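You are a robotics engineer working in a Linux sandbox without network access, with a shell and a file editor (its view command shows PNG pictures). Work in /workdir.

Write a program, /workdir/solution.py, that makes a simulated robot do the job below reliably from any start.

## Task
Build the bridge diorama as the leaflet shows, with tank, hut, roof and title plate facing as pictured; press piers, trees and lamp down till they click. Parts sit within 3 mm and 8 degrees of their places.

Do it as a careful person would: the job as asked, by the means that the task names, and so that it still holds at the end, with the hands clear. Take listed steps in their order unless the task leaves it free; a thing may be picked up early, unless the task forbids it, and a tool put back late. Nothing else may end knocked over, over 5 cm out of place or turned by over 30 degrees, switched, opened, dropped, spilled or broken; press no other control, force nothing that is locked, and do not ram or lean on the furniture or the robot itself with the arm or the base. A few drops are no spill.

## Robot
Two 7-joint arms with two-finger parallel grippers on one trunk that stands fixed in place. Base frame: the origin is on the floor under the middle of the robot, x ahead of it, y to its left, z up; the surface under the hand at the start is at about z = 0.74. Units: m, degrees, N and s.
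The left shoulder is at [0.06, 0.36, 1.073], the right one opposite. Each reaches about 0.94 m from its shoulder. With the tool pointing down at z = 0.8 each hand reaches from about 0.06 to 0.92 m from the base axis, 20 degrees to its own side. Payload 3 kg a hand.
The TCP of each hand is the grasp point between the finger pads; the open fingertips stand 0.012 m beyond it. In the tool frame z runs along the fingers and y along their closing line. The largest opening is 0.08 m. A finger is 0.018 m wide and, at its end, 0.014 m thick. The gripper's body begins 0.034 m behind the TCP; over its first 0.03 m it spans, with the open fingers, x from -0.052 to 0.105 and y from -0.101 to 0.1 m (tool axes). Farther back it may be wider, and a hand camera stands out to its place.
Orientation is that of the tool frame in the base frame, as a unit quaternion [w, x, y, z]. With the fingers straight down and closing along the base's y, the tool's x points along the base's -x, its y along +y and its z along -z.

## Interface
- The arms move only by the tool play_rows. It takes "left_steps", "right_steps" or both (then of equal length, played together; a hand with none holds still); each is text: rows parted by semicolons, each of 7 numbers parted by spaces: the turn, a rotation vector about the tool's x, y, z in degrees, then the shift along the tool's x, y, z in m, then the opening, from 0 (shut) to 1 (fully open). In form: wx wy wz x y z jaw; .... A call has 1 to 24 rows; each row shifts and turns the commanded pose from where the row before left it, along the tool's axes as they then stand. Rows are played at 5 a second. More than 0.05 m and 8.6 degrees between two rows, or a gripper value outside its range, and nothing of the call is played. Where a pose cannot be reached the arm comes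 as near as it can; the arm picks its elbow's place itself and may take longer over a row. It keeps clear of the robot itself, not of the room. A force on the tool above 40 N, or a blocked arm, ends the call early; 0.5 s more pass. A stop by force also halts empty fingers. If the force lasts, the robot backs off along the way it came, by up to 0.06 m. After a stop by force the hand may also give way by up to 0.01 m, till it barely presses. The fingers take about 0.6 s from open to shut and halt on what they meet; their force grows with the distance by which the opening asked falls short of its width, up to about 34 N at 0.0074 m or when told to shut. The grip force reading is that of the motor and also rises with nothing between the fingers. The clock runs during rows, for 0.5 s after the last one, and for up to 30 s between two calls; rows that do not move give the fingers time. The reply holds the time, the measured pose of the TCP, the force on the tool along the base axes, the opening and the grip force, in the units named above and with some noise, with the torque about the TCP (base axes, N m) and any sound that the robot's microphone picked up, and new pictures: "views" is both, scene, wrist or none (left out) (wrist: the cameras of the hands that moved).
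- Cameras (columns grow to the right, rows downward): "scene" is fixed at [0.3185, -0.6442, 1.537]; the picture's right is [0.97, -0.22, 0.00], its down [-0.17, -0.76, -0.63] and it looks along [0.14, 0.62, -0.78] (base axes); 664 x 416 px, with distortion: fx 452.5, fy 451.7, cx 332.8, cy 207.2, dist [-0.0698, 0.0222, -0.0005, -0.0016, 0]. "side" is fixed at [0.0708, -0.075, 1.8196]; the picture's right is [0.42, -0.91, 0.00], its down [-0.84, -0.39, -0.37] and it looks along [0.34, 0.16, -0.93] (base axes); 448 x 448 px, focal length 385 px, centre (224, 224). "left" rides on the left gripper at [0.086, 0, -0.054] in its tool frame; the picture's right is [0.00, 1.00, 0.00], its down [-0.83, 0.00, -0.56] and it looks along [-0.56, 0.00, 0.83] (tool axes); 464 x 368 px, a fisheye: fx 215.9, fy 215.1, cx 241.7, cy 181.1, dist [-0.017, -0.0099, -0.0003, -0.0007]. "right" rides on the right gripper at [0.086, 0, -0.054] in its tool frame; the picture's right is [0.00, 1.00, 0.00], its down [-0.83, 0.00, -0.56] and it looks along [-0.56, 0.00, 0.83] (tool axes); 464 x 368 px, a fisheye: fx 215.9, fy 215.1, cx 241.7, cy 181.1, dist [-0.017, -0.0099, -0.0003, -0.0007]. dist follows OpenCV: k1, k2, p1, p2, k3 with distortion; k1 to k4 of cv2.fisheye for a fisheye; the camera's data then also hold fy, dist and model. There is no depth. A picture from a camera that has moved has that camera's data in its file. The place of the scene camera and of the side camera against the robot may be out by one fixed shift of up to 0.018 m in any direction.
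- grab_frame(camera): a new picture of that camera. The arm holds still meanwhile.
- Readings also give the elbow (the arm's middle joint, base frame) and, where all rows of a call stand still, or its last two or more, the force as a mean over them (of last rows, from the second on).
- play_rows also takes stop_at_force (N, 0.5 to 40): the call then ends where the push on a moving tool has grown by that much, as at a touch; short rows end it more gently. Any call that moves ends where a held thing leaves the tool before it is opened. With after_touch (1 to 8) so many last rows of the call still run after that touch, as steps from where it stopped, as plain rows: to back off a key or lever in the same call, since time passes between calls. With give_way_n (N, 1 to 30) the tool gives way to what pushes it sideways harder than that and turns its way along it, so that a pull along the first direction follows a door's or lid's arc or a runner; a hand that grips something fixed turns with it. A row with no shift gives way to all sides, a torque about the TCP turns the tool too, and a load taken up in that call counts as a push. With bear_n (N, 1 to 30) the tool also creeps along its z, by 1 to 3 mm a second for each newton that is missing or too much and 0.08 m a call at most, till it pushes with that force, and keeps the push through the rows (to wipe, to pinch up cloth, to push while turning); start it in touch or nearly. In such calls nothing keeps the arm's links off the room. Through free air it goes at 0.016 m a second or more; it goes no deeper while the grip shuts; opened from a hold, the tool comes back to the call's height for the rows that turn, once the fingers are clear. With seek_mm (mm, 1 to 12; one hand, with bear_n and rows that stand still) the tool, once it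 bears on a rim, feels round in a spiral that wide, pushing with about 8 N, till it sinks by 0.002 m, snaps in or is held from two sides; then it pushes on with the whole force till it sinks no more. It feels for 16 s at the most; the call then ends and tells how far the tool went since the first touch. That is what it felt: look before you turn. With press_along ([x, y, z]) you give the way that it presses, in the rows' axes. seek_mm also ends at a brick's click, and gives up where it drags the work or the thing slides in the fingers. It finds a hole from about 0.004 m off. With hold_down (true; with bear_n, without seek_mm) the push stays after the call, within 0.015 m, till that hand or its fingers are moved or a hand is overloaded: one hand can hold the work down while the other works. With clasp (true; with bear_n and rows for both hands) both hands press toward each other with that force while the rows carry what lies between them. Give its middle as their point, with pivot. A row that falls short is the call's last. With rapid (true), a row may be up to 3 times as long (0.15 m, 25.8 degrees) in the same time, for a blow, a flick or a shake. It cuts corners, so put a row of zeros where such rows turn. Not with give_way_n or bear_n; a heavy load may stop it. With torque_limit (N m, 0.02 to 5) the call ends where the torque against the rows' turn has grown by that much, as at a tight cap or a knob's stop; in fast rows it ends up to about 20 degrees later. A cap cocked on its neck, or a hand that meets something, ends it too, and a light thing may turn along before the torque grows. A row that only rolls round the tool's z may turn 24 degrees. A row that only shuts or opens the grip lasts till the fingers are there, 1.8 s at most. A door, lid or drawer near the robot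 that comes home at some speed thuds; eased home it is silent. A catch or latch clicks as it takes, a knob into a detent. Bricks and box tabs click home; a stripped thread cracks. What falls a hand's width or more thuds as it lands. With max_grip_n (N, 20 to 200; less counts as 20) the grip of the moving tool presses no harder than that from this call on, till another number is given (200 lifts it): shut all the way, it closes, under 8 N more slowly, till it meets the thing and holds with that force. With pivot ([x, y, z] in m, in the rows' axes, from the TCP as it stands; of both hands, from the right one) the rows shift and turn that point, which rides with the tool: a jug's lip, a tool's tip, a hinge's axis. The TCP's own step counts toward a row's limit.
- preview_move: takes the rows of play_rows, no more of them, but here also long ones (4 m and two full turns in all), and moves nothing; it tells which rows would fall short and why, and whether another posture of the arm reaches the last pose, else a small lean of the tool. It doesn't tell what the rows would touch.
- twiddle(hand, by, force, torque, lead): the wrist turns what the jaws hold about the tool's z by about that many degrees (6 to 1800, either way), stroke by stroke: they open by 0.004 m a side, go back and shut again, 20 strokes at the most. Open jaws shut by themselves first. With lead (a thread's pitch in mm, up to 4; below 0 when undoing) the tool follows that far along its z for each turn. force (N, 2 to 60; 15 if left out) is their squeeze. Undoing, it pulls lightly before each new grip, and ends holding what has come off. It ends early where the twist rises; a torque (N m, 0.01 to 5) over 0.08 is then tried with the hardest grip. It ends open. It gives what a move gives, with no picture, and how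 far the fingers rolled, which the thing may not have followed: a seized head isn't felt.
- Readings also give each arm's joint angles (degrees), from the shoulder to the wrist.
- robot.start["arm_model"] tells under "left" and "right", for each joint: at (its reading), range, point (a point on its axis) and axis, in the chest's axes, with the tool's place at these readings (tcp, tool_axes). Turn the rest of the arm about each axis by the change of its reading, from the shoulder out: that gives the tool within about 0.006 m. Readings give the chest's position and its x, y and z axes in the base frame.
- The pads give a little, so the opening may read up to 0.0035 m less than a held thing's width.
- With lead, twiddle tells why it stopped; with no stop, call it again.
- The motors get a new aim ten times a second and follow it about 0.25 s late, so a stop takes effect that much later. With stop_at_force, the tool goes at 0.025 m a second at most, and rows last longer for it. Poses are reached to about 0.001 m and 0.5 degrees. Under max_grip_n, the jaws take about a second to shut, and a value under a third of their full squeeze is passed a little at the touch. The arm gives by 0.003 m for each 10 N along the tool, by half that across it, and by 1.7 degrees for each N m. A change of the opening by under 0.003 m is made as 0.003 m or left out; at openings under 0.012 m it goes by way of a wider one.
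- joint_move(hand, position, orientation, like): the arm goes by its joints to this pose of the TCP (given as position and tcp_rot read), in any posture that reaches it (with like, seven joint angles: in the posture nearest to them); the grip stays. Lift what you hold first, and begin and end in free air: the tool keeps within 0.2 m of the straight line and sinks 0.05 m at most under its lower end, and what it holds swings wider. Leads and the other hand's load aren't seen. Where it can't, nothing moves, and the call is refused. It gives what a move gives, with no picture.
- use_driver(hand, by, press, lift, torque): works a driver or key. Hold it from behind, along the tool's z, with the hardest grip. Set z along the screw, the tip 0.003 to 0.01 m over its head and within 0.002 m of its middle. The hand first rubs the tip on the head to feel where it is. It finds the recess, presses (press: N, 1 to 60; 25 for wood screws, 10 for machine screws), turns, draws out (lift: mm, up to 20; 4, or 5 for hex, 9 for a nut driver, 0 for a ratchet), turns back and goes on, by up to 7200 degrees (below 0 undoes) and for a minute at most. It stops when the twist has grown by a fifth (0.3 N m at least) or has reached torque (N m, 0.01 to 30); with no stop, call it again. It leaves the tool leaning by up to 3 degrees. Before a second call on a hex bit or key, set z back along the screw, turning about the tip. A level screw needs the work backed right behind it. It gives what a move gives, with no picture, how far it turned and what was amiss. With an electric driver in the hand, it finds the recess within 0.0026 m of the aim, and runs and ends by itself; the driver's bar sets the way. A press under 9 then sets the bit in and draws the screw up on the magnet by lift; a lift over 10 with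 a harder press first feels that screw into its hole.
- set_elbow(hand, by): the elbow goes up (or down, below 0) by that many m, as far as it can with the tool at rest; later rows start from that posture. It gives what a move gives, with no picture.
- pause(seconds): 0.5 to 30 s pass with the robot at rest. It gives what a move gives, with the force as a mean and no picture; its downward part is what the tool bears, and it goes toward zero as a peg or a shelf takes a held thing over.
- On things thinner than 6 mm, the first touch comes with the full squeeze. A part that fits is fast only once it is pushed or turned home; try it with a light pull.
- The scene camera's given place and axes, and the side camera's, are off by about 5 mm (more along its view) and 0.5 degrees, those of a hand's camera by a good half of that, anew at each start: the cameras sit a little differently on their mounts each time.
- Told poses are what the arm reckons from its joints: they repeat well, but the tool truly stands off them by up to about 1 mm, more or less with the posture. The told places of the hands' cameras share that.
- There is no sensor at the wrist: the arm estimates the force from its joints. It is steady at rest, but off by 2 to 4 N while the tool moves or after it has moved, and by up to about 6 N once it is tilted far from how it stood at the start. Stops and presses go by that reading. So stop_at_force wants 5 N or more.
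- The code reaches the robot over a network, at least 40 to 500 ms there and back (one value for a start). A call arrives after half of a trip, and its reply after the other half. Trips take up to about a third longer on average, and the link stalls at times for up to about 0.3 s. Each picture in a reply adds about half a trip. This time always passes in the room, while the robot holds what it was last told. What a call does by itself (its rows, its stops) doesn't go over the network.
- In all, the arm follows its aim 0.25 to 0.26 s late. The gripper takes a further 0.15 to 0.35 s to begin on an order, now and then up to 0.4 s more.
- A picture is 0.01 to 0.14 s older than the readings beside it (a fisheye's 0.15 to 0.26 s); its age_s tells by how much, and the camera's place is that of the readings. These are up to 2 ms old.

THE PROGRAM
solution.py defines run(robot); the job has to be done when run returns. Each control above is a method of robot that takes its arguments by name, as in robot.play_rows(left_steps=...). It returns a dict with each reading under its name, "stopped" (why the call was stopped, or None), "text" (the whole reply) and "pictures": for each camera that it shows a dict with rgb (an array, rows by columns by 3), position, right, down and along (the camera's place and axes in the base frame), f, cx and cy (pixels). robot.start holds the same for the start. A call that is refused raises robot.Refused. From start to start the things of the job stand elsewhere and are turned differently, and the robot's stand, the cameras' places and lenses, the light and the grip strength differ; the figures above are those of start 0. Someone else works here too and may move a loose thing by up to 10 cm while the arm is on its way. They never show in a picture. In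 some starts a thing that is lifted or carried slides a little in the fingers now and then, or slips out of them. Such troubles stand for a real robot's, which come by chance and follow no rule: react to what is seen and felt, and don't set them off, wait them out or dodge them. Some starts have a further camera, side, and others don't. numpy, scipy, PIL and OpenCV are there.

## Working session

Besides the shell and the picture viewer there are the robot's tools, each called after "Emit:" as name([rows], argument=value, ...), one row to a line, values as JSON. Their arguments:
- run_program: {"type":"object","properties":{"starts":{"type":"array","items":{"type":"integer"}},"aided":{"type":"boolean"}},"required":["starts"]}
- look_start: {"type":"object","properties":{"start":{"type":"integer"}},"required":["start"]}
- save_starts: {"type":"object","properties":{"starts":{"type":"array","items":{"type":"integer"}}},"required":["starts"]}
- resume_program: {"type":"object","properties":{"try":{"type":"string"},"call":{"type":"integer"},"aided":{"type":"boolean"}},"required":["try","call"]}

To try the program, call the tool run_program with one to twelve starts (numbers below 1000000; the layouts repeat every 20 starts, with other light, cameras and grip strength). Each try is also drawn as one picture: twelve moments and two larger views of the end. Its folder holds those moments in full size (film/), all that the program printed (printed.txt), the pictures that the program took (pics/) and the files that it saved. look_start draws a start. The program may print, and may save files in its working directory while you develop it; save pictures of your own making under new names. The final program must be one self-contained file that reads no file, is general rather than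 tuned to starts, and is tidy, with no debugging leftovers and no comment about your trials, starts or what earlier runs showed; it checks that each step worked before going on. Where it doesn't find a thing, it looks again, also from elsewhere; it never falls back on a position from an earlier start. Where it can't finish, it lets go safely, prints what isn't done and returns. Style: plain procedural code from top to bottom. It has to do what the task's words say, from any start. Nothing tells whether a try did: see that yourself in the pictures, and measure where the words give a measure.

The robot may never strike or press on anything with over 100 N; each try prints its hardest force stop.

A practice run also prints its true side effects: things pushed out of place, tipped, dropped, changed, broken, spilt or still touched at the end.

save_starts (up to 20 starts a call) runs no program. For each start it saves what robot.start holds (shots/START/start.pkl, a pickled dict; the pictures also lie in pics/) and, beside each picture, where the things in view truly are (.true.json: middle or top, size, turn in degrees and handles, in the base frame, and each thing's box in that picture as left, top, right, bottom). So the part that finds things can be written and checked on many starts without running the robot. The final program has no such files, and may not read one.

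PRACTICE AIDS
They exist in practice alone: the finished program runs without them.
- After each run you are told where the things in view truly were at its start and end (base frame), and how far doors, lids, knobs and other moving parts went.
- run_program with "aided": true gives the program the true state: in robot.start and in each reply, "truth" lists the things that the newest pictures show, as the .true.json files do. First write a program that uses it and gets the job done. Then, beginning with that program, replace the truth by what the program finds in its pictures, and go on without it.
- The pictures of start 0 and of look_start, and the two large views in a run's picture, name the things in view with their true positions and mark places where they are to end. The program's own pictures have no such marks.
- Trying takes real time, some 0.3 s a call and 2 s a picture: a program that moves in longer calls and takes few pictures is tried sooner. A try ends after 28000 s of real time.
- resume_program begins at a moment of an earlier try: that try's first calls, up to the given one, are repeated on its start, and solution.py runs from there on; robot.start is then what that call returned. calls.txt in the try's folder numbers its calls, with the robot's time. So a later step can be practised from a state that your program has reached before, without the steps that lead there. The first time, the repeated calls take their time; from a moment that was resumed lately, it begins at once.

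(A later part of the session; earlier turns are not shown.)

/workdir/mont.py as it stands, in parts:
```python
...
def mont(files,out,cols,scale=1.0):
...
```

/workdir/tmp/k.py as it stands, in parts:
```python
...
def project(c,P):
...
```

```bash
cd /workdir && cat src/40_arm.py && cat dev/collect.py
```

```text
# ---------------------------------------------------------------- arm kinematics and clearance

POSTURE_WEIGHTS = np.array([0.3, 0.1, 1.0, 0.0, 0.5, 0.0, 0.0])
HAND_BALLS = np.array([(0, 0, -260, 60), (0, 0, -200, 60), (0, 0, -140, 60), (0, 0, -78, 56),
                       (0, 68, -72, 48), (0, -68, -72, 48), (0, -70, -140, 35),
                       (93, 0, -66, 24)]) * MM


def forward(hand, q):
    """Tool poses, joint places and joint axes for a batch of postures."""
    arm = arms[hand]
    R, t = np.tile(np.eye(3), (len(q), 1, 1)), np.zeros((len(q), 3))
    joints, axes = np.zeros((2, len(q), 7, 3))
    for i in range(7):
        joints[:, i], axes[:, i] = R @ arm.points[i] + t, R @ arm.axes[i]
        K = np.cross(np.eye(3), arm.axes[i])
        angle = (q[:, i] - arm.zero[i])[:, None, None]
        R = R @ (np.eye(3) + np.sin(angle) * K + (1 - np.cos(angle)) * (K @ K))
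        t = joints[:, i] - R @ arm.points[i]
    T = np.tile(np.eye(4), (len(q), 1, 1))
    T[:, :3, :3], T[:, :3, 3] = R, t
    return T @ arm.tool, joints, axes


def strain(hand, q):
    """How awkward postures are, and the slope of that."""
    low, high = arms[hand].limits
    near = np.maximum(0, q - high + 0.4) - np.maximum(0, low + 0.4 - q)
    return (POSTURE_WEIGHTS * q * q + 12 * near * near).sum(-1), 2 * POSTURE_WEIGHTS * q + 24 * near


def inverse(hand, targets, q, rounds=25, ease=0.0):
    """Postures near q that reach the targets, and their strain (infinite where none does)."""
    low, high = arms[hand].limits
    for k in range(rounds):
        T, joints, axes = forward(hand, q)
        error = np.c_[targets[:, :3, 3] - T[:, :3, 3], 0.3 * rotvec(targets @ T.transpose(0, 2, 1))]
        Jt = np.concatenate([np.cross(axes, T[:, None, :3, 3] - joints), 0.3 * axes], 2)
        J = Jt.transpose(0, 2, 1)
        relief = np.clip(-ease * strain(hand, q)[1], -0.1, 0.1)[..., None] * (k < rounds - 6)
        step = relief + Jt @ np.linalg.solve(J @ Jt + 2e-4 * np.eye(6), error[..., None] - J @ relief)
        q = q + step[..., 0] * 0.4 / np.maximum(0.4, np.abs(step).max(1))
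        if ease and k < rounds / 3:
            middle = (low[6] + high[6]) / 2
            q[:, 6] = middle + (q[:, 6] - middle + math.pi) % (2 * math.pi) - math.pi
            q[:, :6] = np.clip(q[:, :6], low[:6] + 0.06, high[:6] - 0.06)
        else:
            q = np.clip(q, low + 0.06, high - 0.06)
    return q, np.where(np.linalg.norm(error, axis=1) < MM, strain(hand, q)[0], np.inf)


def postures(hand, targets):
    """The easiest posture for each target pose, and its strain."""
    targets = np.repeat(np.array(targets), 3, axis=0)
    offset = targets[:, :3, 3] - arms[hand].points[0]
    seeds = np.tile([[0, 0.3, 0, 2.2, roll, 0.7, 0] for roll in (-1, 0, 1)], (len(targets) // 3, 1))
    seeds[:, 0] = -SIDE[hand] * np.arctan2(offset[:, 1], offset[:, 0])
    q, cost = inverse(hand, targets, seeds, rounds=50, ease=0.08)
    best = cost.reshape(-1, 3).argmin(1) + np.arange(0, len(cost), 3)
    return q[best], cost[best]


def arm_balls(hand, q):
    """Centres and radii of balls round the arm: four up to the elbow, five more, then the hand's."""
    T, joints, axes = forward(hand, q)
    shoulder, bend, elbow, wrist = joints[:, [0, 2, 3, 4]].transpose(1, 0, 2)
    links = [shoulder - (0, 0, 0.27), shoulder - (0, 0, 0.14), shoulder, (shoulder + bend) / 2, elbow,
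             (2 * elbow + wrist) / 3, (elbow + 2 * wrist) / 3, wrist + 0.05 * axes[:, 5],
             wrist - 0.05 * axes[:, 5]]
    riding = HAND_BALLS[:, :3] @ T[:, :3, :3].transpose(0, 2, 1) + T[:, None, :3, 3]
    return (np.concatenate([np.stack(links, 1), riding], 1),
            np.r_[0.11, 0.1, 0.11, 0.09, 0.11, 0.1, 0.1, 0.075, 0.075, HAND_BALLS[:, 3]], T)


def other(hand):
    return HANDS[hand == "left"]


def obstacles(without=None):
    """Points on all that stands on the table."""
    return np.concatenate([world.clutter] + [apply(thing.pose, SHAPES[thing.kind].skin) for thing in
                                             world.things if thing is not without and not thing.hand])


def arm_clearance(hand, q, tree, in_transit=False):
    """Least room between the arm and the rest, per posture; in transit also for hand and load."""
    centres, radii, T = arm_balls(hand, q)
    own = np.linalg.norm(centres[:, 9:, None] - centres[:, None, :4], axis=3) - radii[9:, None] - radii[:4]
    if in_transit:
        reach = arms[hand].jaw * 0.04 + 0.011
        extra = [(0, reach, -0.006, 0.024), (0, -reach, -0.006, 0.024)]
        load = arms[hand].load
        if load:
            skin = SHAPES[load.kind].skin
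            extra += [(*p, 0.006) for p in apply(inv(load.grasp), skin[::len(skin) // 40])]
        extra = np.array(extra)
        centres = np.concatenate([centres, extra[:, :3] @ T[:, :3, :3].transpose(0, 2, 1) + T[:, None, :3, 3]], 1)
        radii = np.r_[radii, extra[:, 3]]
    span = slice(4, None if in_transit else 12)
    room = np.minimum(tree.query(centres[:, span], distance_upper_bound=0.2)[0], centres[:, span, 2] - TABLE)
    room = np.minimum(room, WORKSPACE - np.abs(centres[:, span, 1])) - radii[span]
    theirs, their_radii, _ = arm_balls(other(hand), arms[other(hand)].q[None])
    between = np.linalg.norm(centres[:, 4:, None] - theirs, axis=3) - radii[4:, None] - their_radii
    return np.minimum.reduce([room.min(1), between.min((1, 2)) - 0.01, own.min((1, 2)) + 0.02])


# ---------------------------------------------------------------- moving

def tool_pose(hand):
    w, x, y, z = world.reading[hand + "_tcp_rot"]
    return frame(world.reading[hand + "_position"], Rotation.from_quat([x, y, z, w]).as_matrix())


def take_reading(reply):
    world.reading = reply
    for hand in HANDS:
        arms[hand].q = np.radians(reply[hand + "_joint angles"])


def play(hand, rows, **options):
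    """Plays rows and follows the commanded pose; returns why the arm stopped early, if it did."""
    arm = arms[hand]
    for i in range(0, len(rows), 24):
        text = ";".join(" ".join(f"{v:.6f}" for v in (*np.degrees(row[3:]), *row[:3], arm.jaw))
                        for row in rows[i:i + 24])
        take_reading(world.robot.play_rows(**{hand + "_steps": text}, **options))
        world.heard += str(world.reading.get("heard", ""))
        for row in rows[i:i + 24]:
            arm.aim = arm.aim @ twist(row)
        if world.reading["stopped"] or "bear_n" in options:
            arm.aim = tool_pose(hand)
            return world.reading["stopped"]
    return None


def glide(hand, *targets, step=0.03, rest=1, **options):
    """Moves the tool along straight lines through the targets."""
    rows, at = [], arms[hand].aim
    for target in targets:
        way, spin = target[:3, 3] - at[:3, 3], rotvec(inv(at) @ target)
        count = int(max(np.linalg.norm(way) / step, np.linalg.norm(spin) / 0.13)) + 1
        for _ in range(count):
            rows.append(np.r_[at[:3, :3].T @ way, spin] / count)
            at = at @ twist(rows[-1])
    return play(hand, rows + [np.zeros(6)] * rest, **options)


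def set_jaws(hand, millimetres):
    arms[hand].jaw = min(1.0, millimetres / 80)
    play(hand, [np.zeros(6)])


def swing(hand, q, target):
    """One move by the joints; a move that the robot refuses is tried in two halves."""
    arm = arms[hand]
    x, y, z, w = Rotation.from_matrix(target[:3, :3]).as_quat().tolist()
    try:
        take_reading(world.robot.joint_move(hand=hand, position=target[:3, 3].tolist(),
                                            orientation=[w, x, y, z], like=np.degrees(q).tolist()))
    except world.robot.Refused as refusal:
        if np.abs(q - arm.q).max() < 0.4:
            raise Trouble(f"the {hand} arm refuses a move: {refusal}")
        half = (q + arm.q) / 2
        swing(hand, half, forward(hand, half[None])[0][0])
        return swing(hand, q, target)
    world.heard += str(world.reading.get("heard", ""))
    arm.aim = target
    if world.reading["stopped"] or apart(tool_pose(hand), target)[0] > 5:
        arm.aim = tool_pose(hand)
        raise Trouble(f"the {hand} arm was stopped on its way")


def route(hand, goal):
    """Postures that lead the arm to the goal posture with room to spare, or None."""
    start, tree = arms[hand].q, cKDTree(obstacles())
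    ends = np.minimum(0.03, 0.7 * arm_clearance(hand, np.array([start, goal]), tree, True) - 0.002)
    low, high = arms[hand].limits

    def free(a, b, room_a, room_b):
        count = int(np.abs(b - a).max() / 0.06) + 3
        wanted = np.minimum(0.03, np.minimum(room_a + np.linspace(0, 0.004 * count, count),
                                             room_b + np.linspace(0.004 * count, 0, count)) - 0.003)
        return (arm_clearance(hand, np.linspace(a, b, count), tree, True) > wanted).all()

    def raised(q, height):
        lifted, cost = inverse(hand, shift(0, 0, height) @ forward(hand, q[None])[0], q[None])
        leaned = q - np.array([0, 1, 0, 0.3, 0, -0.7, 0]) * height / 450
        return lifted[0] if np.isfinite(cost[0]) else np.clip(leaned, low + 0.06, high - 0.06)

    if free(start, goal, *ends):
        return [goal]
    for height in (50, 100, 170, 250, 350):
        middle = raised((start + goal) / 2, height)
        if free(start, middle, ends[0], FAR) and free(middle, goal, FAR, ends[1]):
            return [middle, goal]
        a, b = raised(start, height), raised(goal, height)
        if free(start, a, ends[0], FAR) and free(b, goal, FAR, ends[1]) and free(a, b, FAR, FAR):
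            return [a, b, goal]
    return None


def travel(hand, q, target):
    """Takes the tool to a pose in free air, in the posture q."""
    way = route(hand, q)
    if way is None:
        raise Trouble(f"the {hand} arm has no free way")
    for via in way[:-1]:
        swing(hand, via, forward(hand, via[None])[0][0])
    swing(hand, q, target)
    arms[hand].parked = False


def park(hand):
    """Folds an arm up on its own side, out of the other's way."""
    if not arms[hand].parked:
        q = np.r_[-0.5, -0.55, 0, 2.3, 0, 1.0, arms[hand].q[6].clip(-2.5, 1.0)]
        travel(hand, q, forward(hand, q[None])[0][0])
        arms[hand].parked = True


def set_up(robot):
    start = robot.start
    world.robot, world.heard, world.things, world.clutter = robot, "", [], np.zeros((1, 3))
    for hand in HANDS:
        model, chest = start["arm_model"][hand], np.array(start["chest position"])
        axes = Rotation.from_matrix(np.array(model["tool_axes"]).T).as_matrix()
        arms[hand] = Record(zero=np.radians(model["at"]), limits=np.radians(model["range"]).T,
                            points=model["point"] + chest, axes=unit(model["axis"]),
                            tool=frame(model["tcp"] + chest, axes), jaw=1.0, load=None, parked=False)
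    take_reading(start)
    for hand in HANDS:
        arm, picture = arms[hand], start["pictures"][hand]
        arm.aim = tool_pose(hand)
        arm.mount = arm.told_mount = inv(arm.aim) @ told_camera(picture)
import pickle
WORKSPACE=0.85
SHAPES={}
def told_camera(picture):
    axes = np.array([picture["right"], picture["down"], picture["along"]]).T
    return frame(picture["position"], Rotation.from_matrix(axes).as_matrix())
LOG=[]; TRUTH={}
def note(t):
    t=t['things'] if isinstance(t,dict) else t
    for x in [x for x in t if 'size' in x]:
        same=[k for k,v in TRUTH.items() if v['name']==x['name']]
        twin=x['name'] in('bridge truss','bridge pier','model tree','blue retail carton')
        k=min(same,key=lambda k:np.linalg.norm(np.subtract(TRUTH[k]['centre'],x['centre']))) if same else None
        if k is None or (twin and len(same)<(2 if 'carton' not in x['name'] else 9) and np.linalg.norm(np.subtract(TRUTH[k]['centre'],x['centre']))>0.02): k=len(TRUTH)
        TRUTH[k]=x
    pts=[]
    for x in TRUTH.values():
        s=np.array(x['size'])*500; z0,z1=np.array(x['foot_top_z'])*1000-740
        if x['tilt']>45: s[:2]=s.max()
        sol=box(-s[0],s[0],-s[1],s[1],z0,z1)
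        if x['name']=='diorama leaflet': sol=prism('x',-210,210,[(-97,0),(57,265),(97,265),(97,0)])
        key=str(np.round(sol).tolist())
        if key not in SHAPES: SHAPES[key]=make_shape([(0,sol)],12)
        pts.append(apply(on_table(*x['centre'][:2],x['yaw']),SHAPES[key].skin))
    world.clutter=np.concatenate(pts)
def snap(hand,tag):
    r=world.robot.grab_frame(camera=hand); note(r['truth'])
    LOG.append(dict(tag=tag,hand=hand,pic=r['pictures'][hand],reading={k:v for k,v in world.reading.items() if k not in('pictures','truth','text','arm_model')},truth=r['truth']))
def look_pose(target,az,off,dist):
    R=turn('z',az+180)@turn('y',26-off)@DOWN
    eye=np.array(target)+dist*apply(turn('z',az)@turn('y',off),[0,0,1])
    return frame(eye-R[:3,:3]@[0.086,0,-0.054],R[:3,:3])
def look(hand,target,azs,offs,dist,tag):
    Ts=[look_pose(target,a,o,dist) for a in azs for o in offs]
    q,c=postures(hand,Ts); room=arm_clearance(hand,q,cKDTree(obstacles()),True)
    c=np.where(room>0.02,c+0.5*np.abs(q-arms[hand].q).max(1),np.inf); i=c.argmin()
    if not np.isfinite(c[i]): print('no look',tag); return None
    try: travel(hand,q[i],Ts[i])
    except Trouble as e: print(tag,e); return None
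    play(hand,[np.zeros(6)]); snap(hand,tag); return list(product(azs,offs))[i][0]
def find(n): return [x for x in TRUTH.values() if x['name'].split()[-1]==n]
def run(robot):
    set_up(robot); note(robot.start['truth'])
    for hand in HANDS: glide(hand,shift(0,0,max(0,1050-arms[hand].aim[2,3]*1000))@arms[hand].aim)
    for hand in HANDS:
        park(other(hand))
        for x,y,pitch in((.42,.42,-30),(.70,.42,-10),(.70,.1,-10),(.42,.1,-30)):
            T=frame((x,y*SIDE[hand],1.06))@turn('y',-pitch)@DOWN; q,c=postures(hand,[T]); travel(hand,q[0],T); play(hand,[np.zeros(6)]); snap(hand,'survey')
    for hand in HANDS[::-1]:
        park(other(hand)); B=find('base')[0]
        for az in(60,150,210,300): look(hand,B['centre'],[az-20,az,az+20],[15,26,35],0.25,'base')
        if hand=='right':
            L=find('leaflet')[0]; look(hand,L['centre'],[L['yaw']-90+d for d in(-10,0,10)],[35,45,55],0.24,'leaflet')
        for n in('pier','deck','truss') if hand=='left' else('model','hut','roof','plate','tree','lamp'):
            for i in range(len(find(n))):
                az=look(hand,find(n)[i]['centre'],range(0,360,30),[26,35],0.16,n)
                if n in('model','hut','roof','plate') and az is not None: look(hand,find(n)[i]['centre'],[az+d for d in(-100,-70,70,100)],[55 if n!='model' else 65],0.16,n)
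    pickle.dump(dict(log=LOG,start={k:v for k,v in robot.start.items() if k!='pictures'},pics={h:{k:v for k,v in robot.start['pictures'][h].items() if k!='rgb'} for h in HANDS}),open('log.pkl','wb'))
```

```bash
cd /workdir && cat dev/lib0.py dev/meas.py tmp/v.py mont.py
```

```text
import math, pickle, json
import numpy as np, cv2
from scipy.spatial.transform import Rotation as Rot

def unit(v):
    v=np.asarray(v,float); return v/np.linalg.norm(v)
def rot(axis,deg):
    return Rot.from_rotvec(unit(axis)*math.radians(deg)).as_matrix()
def rz(d): return rot([0,0,1],d)
def ry(d): return rot([0,1,0],d)
def rx(d): return rot([1,0,0],d)
DOWN=np.diag([-1.,1.,-1.])
def quat_R(q): return Rot.from_quat([q[1],q[2],q[3],q[0]]).as_matrix()
def R_quat(R):
    q=Rot.from_matrix(R).as_quat(); return [float(q[3]),float(q[0]),float(q[1]),float(q[2])]
def cam_R(c):
    M=np.array([c['right'],c['down'],c['along']],float).T
    u,_,v=np.linalg.svd(M); return u@v
def project(c,P):
    Q=(np.asarray(P,float)-np.asarray(c['position']))@cam_R(c)
    x,y,z=Q[...,0],Q[...,1],Q[...,2]
    m=c.get('model')
    if m=='fisheye':
        r=np.hypot(x,y)+1e-12; t=np.arctan2(r,z); k=c['dist']; t2=t*t
        s=t*(1+t2*(k[0]+t2*(k[1]+t2*(k[2]+t2*k[3]))))/r
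        u,v=x*s,y*s
    else:
        u,v=x/z,y/z
        if m=='radial':
            k=c['dist']; r2=u*u+v*v; g=1+r2*(k[0]+r2*(k[1]+r2*k[4]))
            u,v=u*g+2*k[2]*u*v+k[3]*(r2+2*u*u), v*g+k[2]*(r2+2*v*v)+2*k[3]*u*v
    return np.stack([u*c['f']+c['cx'],v*c.get('fy',c['f'])+c['cy']],-1)
def rays(c,uv):
    uv=np.asarray(uv,float)
    u=(uv[...,0]-c['cx'])/c['f']; v=(uv[...,1]-c['cy'])/c.get('fy',c['f'])
    m=c.get('model')
    if m=='fisheye':
        d=np.hypot(u,v)+1e-12; t=d.copy(); k=c['dist']
        for _ in range(8):
            t2=t*t; t=d/(1+t2*(k[0]+t2*(k[1]+t2*(k[2]+t2*k[3]))))
        Q=np.stack([u/d*np.sin(t),v/d*np.sin(t),np.cos(t)],-1)
    else:
        x,y=u.copy(),v.copy()
        if m=='radial':
            k=c['dist']
            for _ in range(8):
                r2=x*x+y*y; g=1+r2*(k[0]+r2*(k[1]+r2*k[4]))
                x,y=(u-2*k[2]*x*y-k[3]*(r2+2*x*x))/g,(v-k[2]*(r2+2*y*y)-2*k[3]*x*y)/g
        Q=np.stack([x,y,np.ones_like(x)],-1); Q/=np.linalg.norm(Q,axis=-1,keepdims=True)
    return Q@cam_R(c).T
def on_plane(c,uv,z):
    d=rays(c,uv); p=np.asarray(c['position'],float)
    return p+d*((z-p[2])/d[...,2])[...,None]
# measuring tool: parametric models fitted to many views
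import sys; sys.path.insert(0,'dev'); sys.path.insert(0,'.'); sys.path.insert(0,'tmp')
from lib0 import *
from scipy.spatial import ConvexHull
from mont import mont
from v import pin,gam
def box(x0,x1,y0,y1,z0,z1): return [(x,y,z) for x in(x0,x1) for y in(y0,y1) for z in(z0,z1)]
def lathe(prof,x=0,y=0,n=20): return [(x+r*math.cos(a),y+r*math.sin(a),z) for r,z in prof for a in np.arange(n)*2*math.pi/n]
def build(solids):
    N=[];D=[];first=[];E=[];V=[];own=[]
    for k,pts in enumerate(solids):
        P=np.array(pts,float)/1000; h=ConvexHull(P); first.append(len(N)); ids=[]; loc=[]
        for e in h.equations:
            m=[i for i,f in enumerate(loc) if f[:3]@e[:3]>0.99999 and abs(f[3]-e[3])<1e-6]
            if not m: loc.append(e); m=[len(loc)-1]
            ids.append(m[0]+first[-1])
        N+=[f[:3] for f in loc]; D+=[f[3] for f in loc]; own+=[k]*len(loc)
        for i,s in enumerate(h.simplices):
            for j,nb in enumerate(h.neighbors[i]):
                if ids[i]<ids[nb]: a,b=np.delete(s,j); E.append((a+len(V),b+len(V),ids[i],ids[nb]))
        V+=list(P)
    return dict(N=np.array(N),D=np.array(D),first=np.array(first),E=np.array(E),V=np.array(V),own=np.array(own))
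def verts(solids): return np.concatenate([np.array(s,float) for s in solids])/1000
def cast(m,o,d):
    den=d@m['N'].T; num=-(m['N']@o+m['D']); den=np.where(np.abs(den)<1e-9,1e-9,den); t=num/den
    tin=np.where(den<0,t,-1e9); a=np.maximum.reduceat(tin,m['first'],axis=1); b=np.minimum.reduceat(np.where(den>0,t,1e9),m['first'],axis=1)
    a=np.where((a<b)&(a>0),a,9); s=a.argmin(1); th=a.min(1)
    f=np.where(m['own'][None]==s[:,None],tin,-1e9).argmax(1)
    return th,np.where(th<9,f,-1)
def T_(p,R): T=np.eye(4);T[:3,:3]=R;T[:3,3]=p;return T
def app(T,P): return P@T[:3,:3].T+T[:3,3]
def corr(c,x):
    R=cam_R(c); d=dict(c); d['position']=np.array(c['position'])+R@x[:3]/1000; R=R@Rot.from_rotvec(np.radians(x[3:6])).as_matrix()
    d['right'],d['down'],d['along']=R.T
    if len(x)>6: d['f']=c['f']*(1+x[6]/100); d['fy']=c['fy']*(1+x[6]/100)
    return d
def valid(uv,fingers=True):
    u,v=uv[:,0],uv[:,1]
    ok=(np.hypot(u-241.7,v-181.1)<222)&(v>4)&(u<459)&(v<305)
    if fingers: ok&=~((v>226)&((u<170)|(u>313)))
    return ok
def samples(m,T,c,col=None,fingers=True,step=2.5):
    o=T[:3,:3].T@(c['position']-T[:3,3]); E=m['E']; V=m['V']
    fr=m['N']@o+m['D']>0; f1,f2=fr[E[:,2]],fr[E[:,3]]
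    sharp=(m['N'][E[:,2]]*m['N'][E[:,3]]).sum(1)<0.85
    E=E[(f1!=f2)|(f1&sharp)]
    L=np.linalg.norm(project(c,app(T,V[E[:,0]]))-project(c,app(T,V[E[:,1]])),axis=1)
    n=np.round(L/step).astype(int); e=np.repeat(np.arange(len(E)),n); t=(np.arange(len(e))-np.repeat(np.cumsum(n)-n,n)+.5)/n[e]
    a,b=E[e,0],E[e,1]; P=V[a]+(V[b]-V[a])*t[:,None]
    uv=project(c,app(T,P)); tg=project(c,app(T,P+(V[b]-V[a])*1e-3))-uv; tg/=np.linalg.norm(tg,axis=1,keepdims=True); nr=np.c_[-tg[:,1],tg[:,0]]
    k=valid(uv,fingers); a,b,t,P,uv,nr=[x[k] for x in(a,b,t,P,uv,nr)]
    d=P-o; L=np.linalg.norm(d,axis=1); k=cast(m,o,d/L[:,None])[0]>L-3e-4
    h=[cast(m,o,rays(c,uv+s*nr)@T[:3,:3]) for s in(-0.3,0.3,-1.6,1.6)]
    Nn=np.vstack([m['N'],[0,0,0]]); own=np.r_[m['own'],-1]; cl=np.r_[col if col is not None else np.zeros(len(m['first'])),-1]
    diff=lambda p,q,j:((Nn[p[1]]*Nn[q[1]]).sum(1)<0.85)&(p[1]!=q[1])|(cl[own[p[1]]]!=cl[own[q[1]]])|(np.abs(p[0]-q[0])>j)
    k&=diff(h[0],h[1],0.003)&(cl[own[h[0][1]]]==cl[own[h[2][1]]])&(cl[own[h[1][1]]]==cl[own[h[3][1]]])
    return [x[k] for x in(a,b,t,uv,nr)]
def peaks(c,uv,nr,R):
    im=np.sqrt(c['rgb'].astype(np.float32)+4); d=np.arange(-R-2,R+2.01,0.25); tg=np.c_[nr[:,1],-nr[:,0]]; p=0
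    for s in(-1.2,0,1.2):
        q=(uv[:,None]+nr[:,None]*d[None,:,None]+tg[:,None]*s).astype(np.float32); p=p+cv2.remap(im,q[...,0],q[...,1],cv2.INTER_CUBIC)/3
    from scipy.ndimage import gaussian_filter1d
    g=np.linalg.norm(gaussian_filter1d(p,2.5,axis=1,order=1),axis=2)*4
    pk=np.zeros_like(g,bool); pk[:,1:-1]=(g[:,1:-1]>=g[:,2:])&(g[:,1:-1]>g[:,:-2]); pk&=np.abs(d)<=R
    s=np.where(pk,np.minimum(g,1.0)*np.exp(-.5*(d/(R*0.6))**2),0); i=np.clip(s.argmax(1),1,len(d)-2); r=np.arange(len(i))
    den=g[r,i-1]-2*g[r,i]+g[r,i+1]; off=d[i]+0.125*np.clip((g[r,i-1]-g[r,i+1])/np.minimum(den,-1e-6),-2,2)
    return off,np.where(s.max(1)>0,np.clip((g[r,i]-0.15)/0.4,0,1),0)
def fit(fn,par,free,cams,cal=None,free_cal=False,Rs=(6,5,4,3,3,2,2,2),col=None,pose=None,perview=0,fingers=True,quiet=False):
    """par has X,Y,Z (mm), yaw; perview: sigma mm of each picture's own shift"""
    cal=np.zeros(7) if cal is None else np.array(cal,float); pv=np.zeros((len(cams),3))
    pose=pose or (lambda p:T_(np.array([p['X'],p['Y'],p['Z']])/1000,rz(p['yaw'])))
    def cam(i,cal=None,pvi=None):
        c=corr(cams[i],cal); c['position']=c['position']+pvi/1000; return c
    for R in Rs:
        m=build(fn(par)); T=pose(par); W=app(T,m['V']); Ws=[]
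        for k in free: q=dict(par); q[k]+=0.01; Ws.append(app(pose(q),verts(fn(q))))
        n=len(free)+7+3*len(cams); H=np.zeros((n,n)); g=np.zeros(n); st=[]
        for i in range(len(cams)):
            c=cam(i,cal,pv[i]); a,b,t,uv,nr=samples(m,T,c,col,fingers)
            if len(a)<5: continue
            off,w=peaks(c,uv,nr,R); pt=lambda W:W[a]+(W[b]-W[a])*t[:,None]
            J=np.zeros((len(a),n)); dn=lambda c,W:((project(c,pt(W))-uv)*nr).sum(1)/0.01
            for j,Wk in enumerate(Ws): J[:,j]=dn(c,Wk)
            for j in range(7): J[:,len(free)+j]=dn(cam(i,cal+np.eye(7)[j]*0.01,pv[i]),W) if free_cal else 0
            for j in range(3): J[:,len(free)+7+3*i+j]=dn(cam(i,cal,pv[i]+np.eye(3)[j]*0.01),W)
            w=w/(1+(off/(R*0.3))**2); H+=J.T@(J*w[:,None]); g+=J.T@(w*off); st.append(np.median(np.abs(off[w>0.1])))
        pr=np.r_[np.ones(len(free))*0.3,np.ones(6)*0.3,1e9 if free_cal!=2 else 1,np.ones(3*len(cams))*(10/perview**2 if perview else 1e9)]
        g[len(free)+7:]-=pr[len(free)+7:]*pv.ravel()
        x=np.linalg.solve(H+np.diag(pr),g)
        for j,k in enumerate(free): par[k]+=x[j]
        cal+=x[len(free):len(free)+7]; pv+=x[len(free)+7:].reshape(-1,3)
    if not quiet: print({k:round(float(par[k]),2) for k in free},'\ncal',np.round(cal,2),'res',np.round(st,2)); 
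    if perview and not quiet: print('pv',np.round(pv,1).tolist())
    return par,cal,[cam(i,cal,pv[i]) for i in range(len(cams))],build(fn(par)),pose(par)
def overlay(c,m,T,tgt,half,col=None,n=500,fingers=True):
    im=pin(c,tgt,half,n); a,b,t,uv,nr=samples(m,T,c,col,fingers,step=1.5); P=app(T,m['V'][a]+(m['V'][b]-m['V'][a])*t[:,None])
    p=np.array(c['position']); d=np.array(tgt)-p; L=np.linalg.norm(d); d/=L
    r=np.cross(d,[0,0,1.]) if abs(d[2])<0.97 else -np.array(c['right'])+d*(d@np.array(c['right'])); r=unit(r); u=np.cross(d,r)
    Q=P-p; xy=np.c_[Q@r,Q@u]/(Q@d)[:,None]*L/half*n/2+n/2-.5
    for x,y in np.round(xy).astype(int):
        if 0<=x<n and 0<=y<n: im[y:y+2,x:x+2]=(255,0,255)
    return im
import sys; sys.path.insert(0,'dev'); sys.path.insert(0,'.')
from lib0 import *
from mont import mont
def gam(im,g=0.7): return np.clip(255*(im/255.)**g,0,255).astype(np.uint8)
def pin(c,tgt,half,n=400):
    """virtual pinhole view centred on tgt, world z up"""
    p=np.array(c['position']); d=np.array(tgt)-p; L=np.linalg.norm(d); d/=L
    r=np.cross(d,[0,0,1.]) if abs(d[2])<0.97 else -np.array(c['right'])+d*(d@np.array(c['right'])); r=unit(r); u=np.cross(d,r)
    g=(np.arange(n)-n/2+.5)/(n/2)*half
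    P=np.array(tgt)+g[None,:,None]*r+g[:,None,None]*u
    uv=project(c,P).astype(np.float32)
    return gam(cv2.remap(c['rgb'][...,::-1],uv[...,0],uv[...,1],cv2.INTER_LANCZOS4))
if __name__=='__main__':
    sh=pickle.load(open('runs/004_start0/shots.pkl','rb'))
    T=dict(pier=([0.346,0.399,0.75],.055),pier2=([0.31,0.524,0.75],.055),deck=([0.441,0.447,0.745],.085),truss=([0.524,0.446,0.757],.085),hut=([0.282,0.052,0.757],.035),lamp=([0.342,-0.098,0.748],.042),tree=([0.406,-0.165,0.753],.048),tank=([0.354,-0.264,0.757],.075),plate=([0.355,-0.346,0.749],.05))
    def sel(tags):
        out=[]
        for i,s in enumerate(sh):
            if s['tag'] in tags:
                im=pin(s['cam'],*T[s['tag']]); cv2.putText(im,str(i),(3,15),0,.5,(0,255,255)); out.append(im)
        return out
    a=sel(['pier','pier2']); mont([a[i] for i in (0,1,3,6,7)]+sel(['deck'])[:3]+sel(['truss'])[:4],'tmp/a.png',4)
    mont(sel(['hut'])[:4]+sel(['lamp'])[:3]+sel(['tree'])[:2]+sel(['tank'])[:3]+sel(['plate'])[1:5],'tmp/b.png',4)
    mont([gam(sh[i]['cam']['rgb'][...,::-1]) for i in (0,3,6,7,12,14)],'tmp/c.png',3,1.4)
import sys,cv2,numpy as np
def mont(files,out,cols,scale=1.0):
    ims=[cv2.imread(f) if isinstance(f,str) else f for f in files]
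    ims=[cv2.resize(i,None,fx=scale,fy=scale,interpolation=cv2.INTER_CUBIC if scale>1 else cv2.INTER_AREA) if scale!=1 else i for i in ims]
    h=max(i.shape[0] for i in ims);w=max(i.shape[1] for i in ims)
    rows=(len(ims)+cols-1)//cols
    M=np.zeros((rows*h,cols*w,3),np.uint8)
    for k,i in enumerate(ims):
        M[k//cols*h:k//cols*h+i.shape[0],k%cols*w:k%cols*w+i.shape[1]]=i
    cv2.imwrite(out,M)
if __name__=='__main__':
    mont(sys.argv[4:],sys.argv[1],int(sys.argv[2]),float(sys.argv[3]))
```

```bash
cd /workdir && cat > tmp/ds.py <<'EOF'
import pickle, glob, numpy as np
def load(s):
    return pickle.load(open(glob.glob(f'/workdir/runs/01[23]_start{s}/log.pkl')[0],'rb'))
EOF
cat > tmp/t1.py <<'EOF'
import sys; sys.path[:0]=['/workdir','/workdir/tmp']
from ds import *; from mont import mont
ims=[]
for s in range(20):
    d=load(s)
    L=[e for e in d['log'] if e['tag']=='leaflet']
    if L: ims.append(L[0]['pic']['rgb'][20:300,60:420])
mont(ims[:9],'/workdir/tmp/a.png',3,1.6); mont(ims[9:],'/workdir/tmp/b.png',3,1.6)
print(d['log'][0]['pic'].keys())
EOF
python3 tmp/t1.py
```

```text
dict_keys(['position', 'right', 'down', 'along', 'f', 'cx', 'cy', 'fy', 'dist', 'model', 'age_s', 'rgb'])
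```

View /workdir/tmp/a.png

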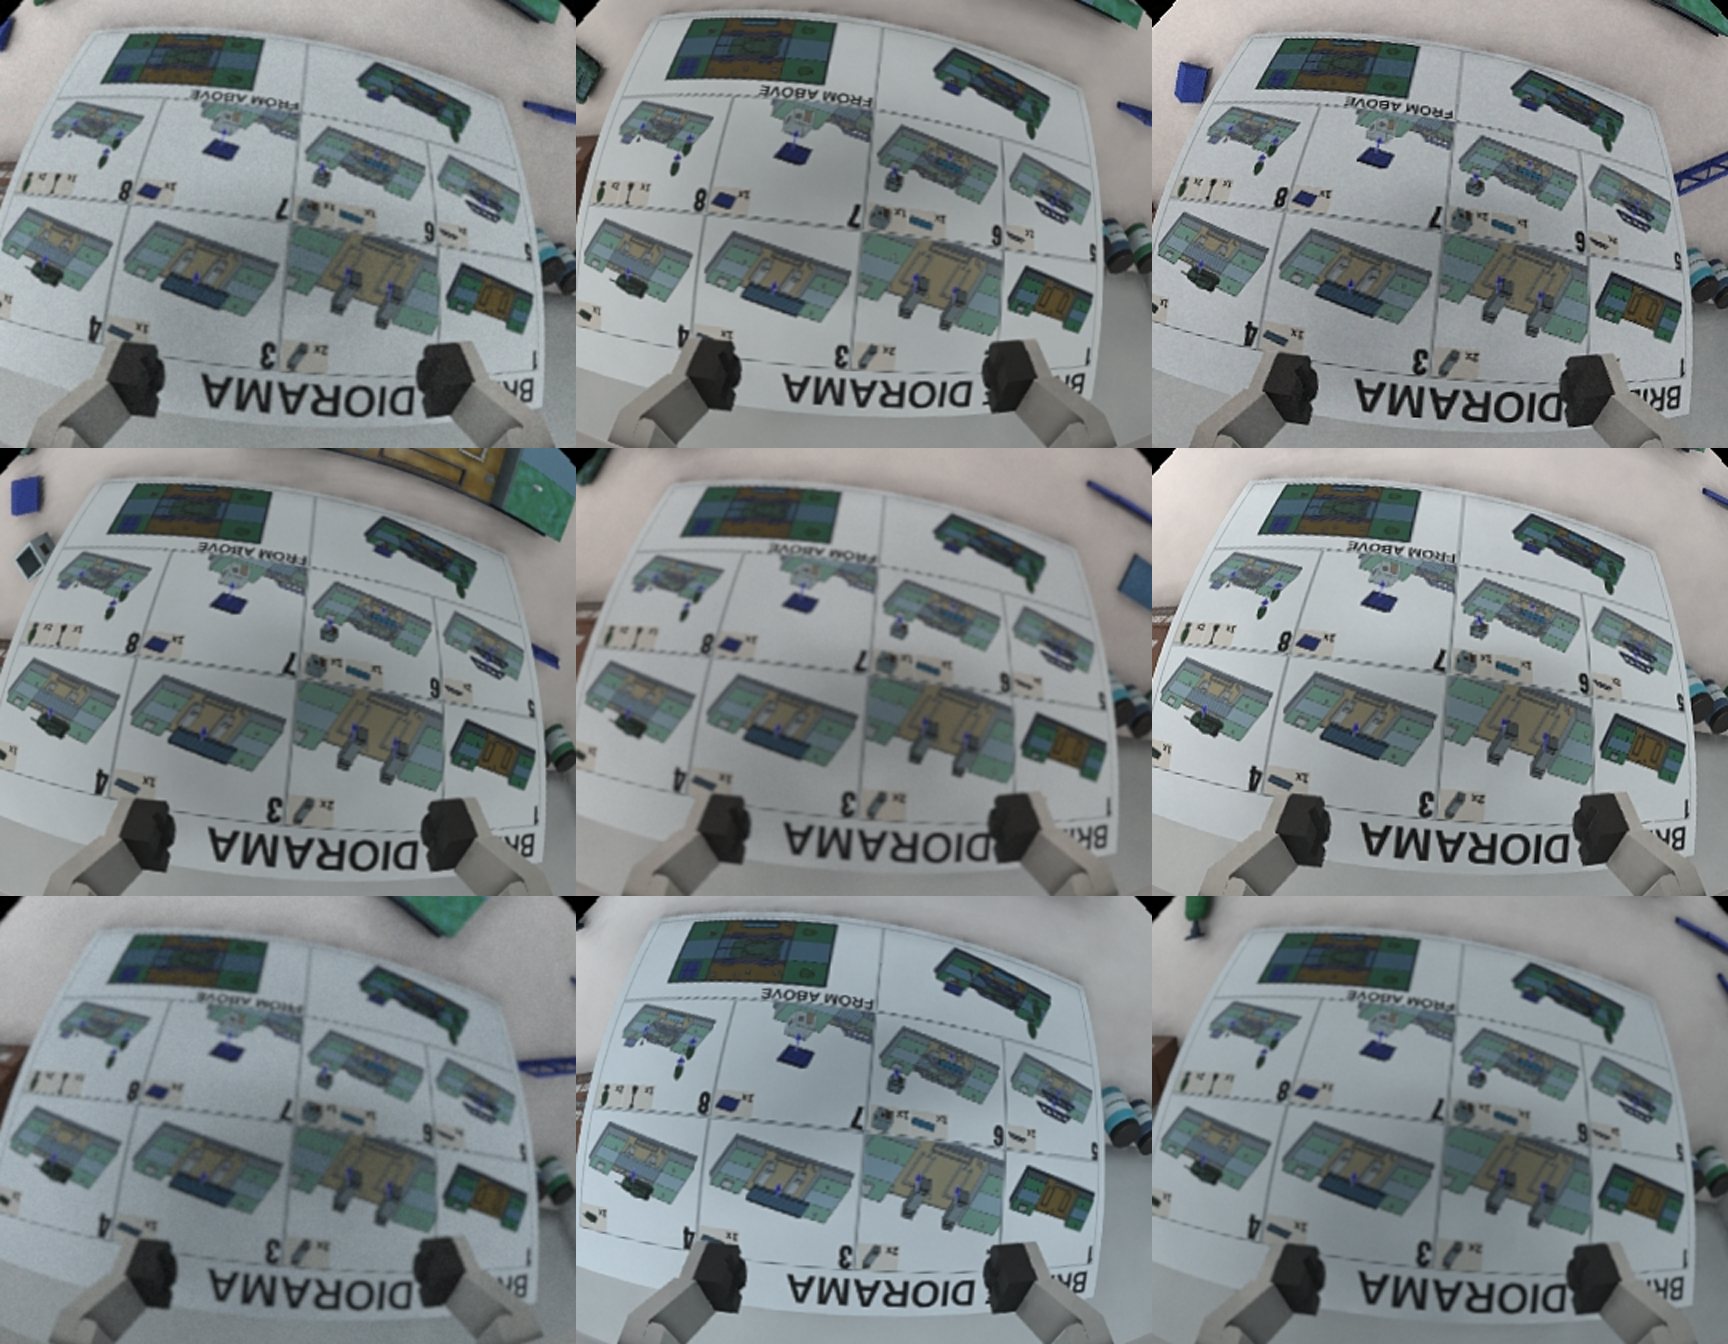

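View /workdir/tmp/b.png

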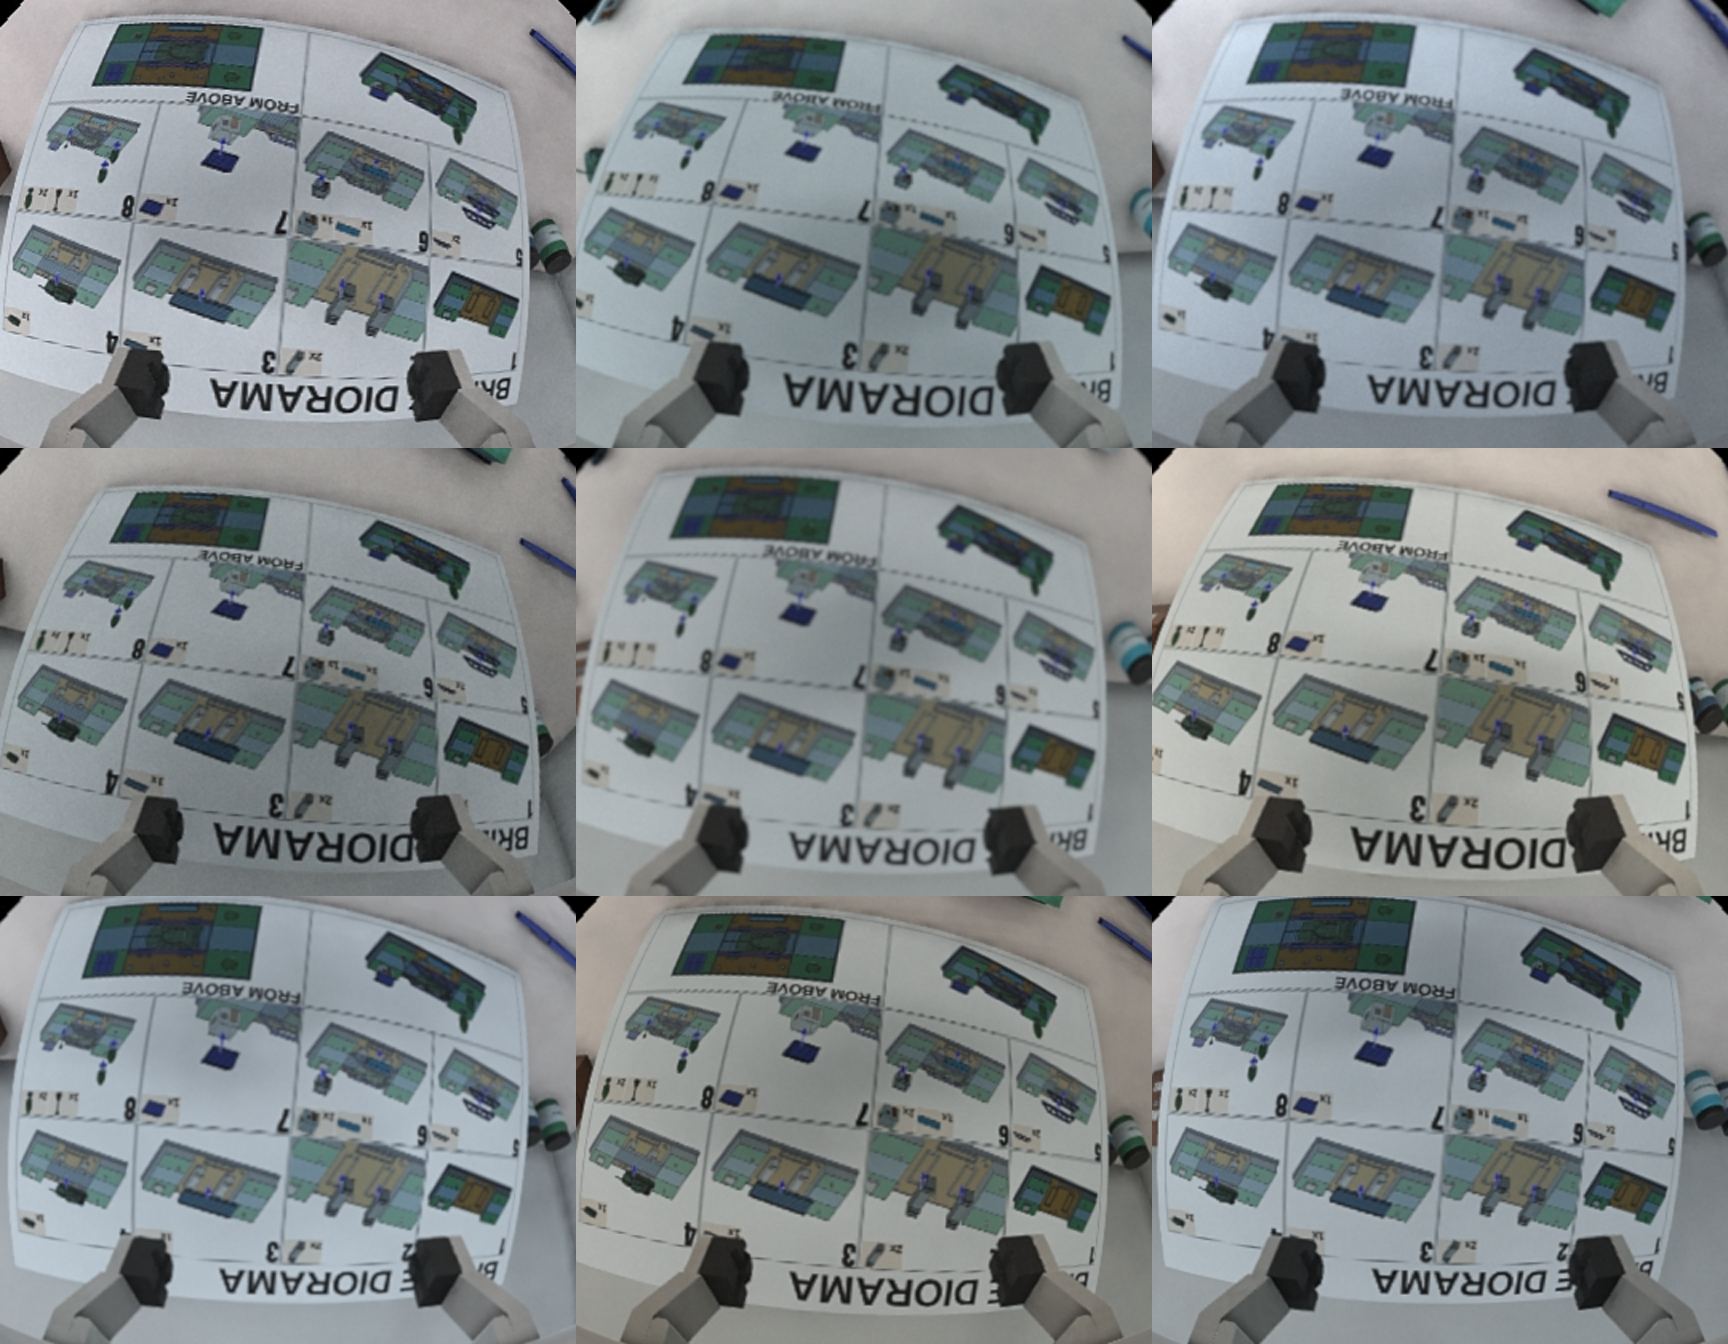

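```bash
cd /workdir && export OMP_NUM_THREADS=1 OPENBLAS_NUM_THREADS=1 && cat > tmp/t2.py <<'EOF'
import sys; sys.path[:0]=['/workdir','/workdir/tmp','/workdir/dev']
from ds import *; from mont import mont; from lib0 import *
ims=[]
for s in range(20):
    d=load(s)
    L=[e for e in d['log'] if e['tag']=='leaflet']
    if not L: continue
    e=L[0]; t=e['truth']; t=t['things'] if isinstance(t,dict) else t
    T=[x for x in t if x['name']=='diorama leaflet'][0]
    R=rz(T['yaw']); o=np.array([*T['centre'][:2],.74])+R@[0,-.0965,0]
    u=np.linspace(-.21,.21,840); v=np.linspace(.3,0,600)
    P=o+u[None,:,None]*R[:,0]+v[:,None,None]*(R@[0,.5,.866])
    uv=project(e['pic'],P).astype(np.float32)
    im=cv2.remap(e['pic']['rgb'][...,::-1],uv[...,0],uv[...,1],cv2.INTER_LANCZOS4).astype(np.float32)
    im=im/np.percentile(im.reshape(-1,3),85,axis=0)*220
    ims.append(np.clip(255*(im.clip(0)/255)**.7,0,255).astype(np.uint8))
mont([i[250:600,400:840] for i in ims],'/workdir/tmp/a.png',5,0.9)
EOF
python3 tmp/t2.py
```

```text
(no output)
```

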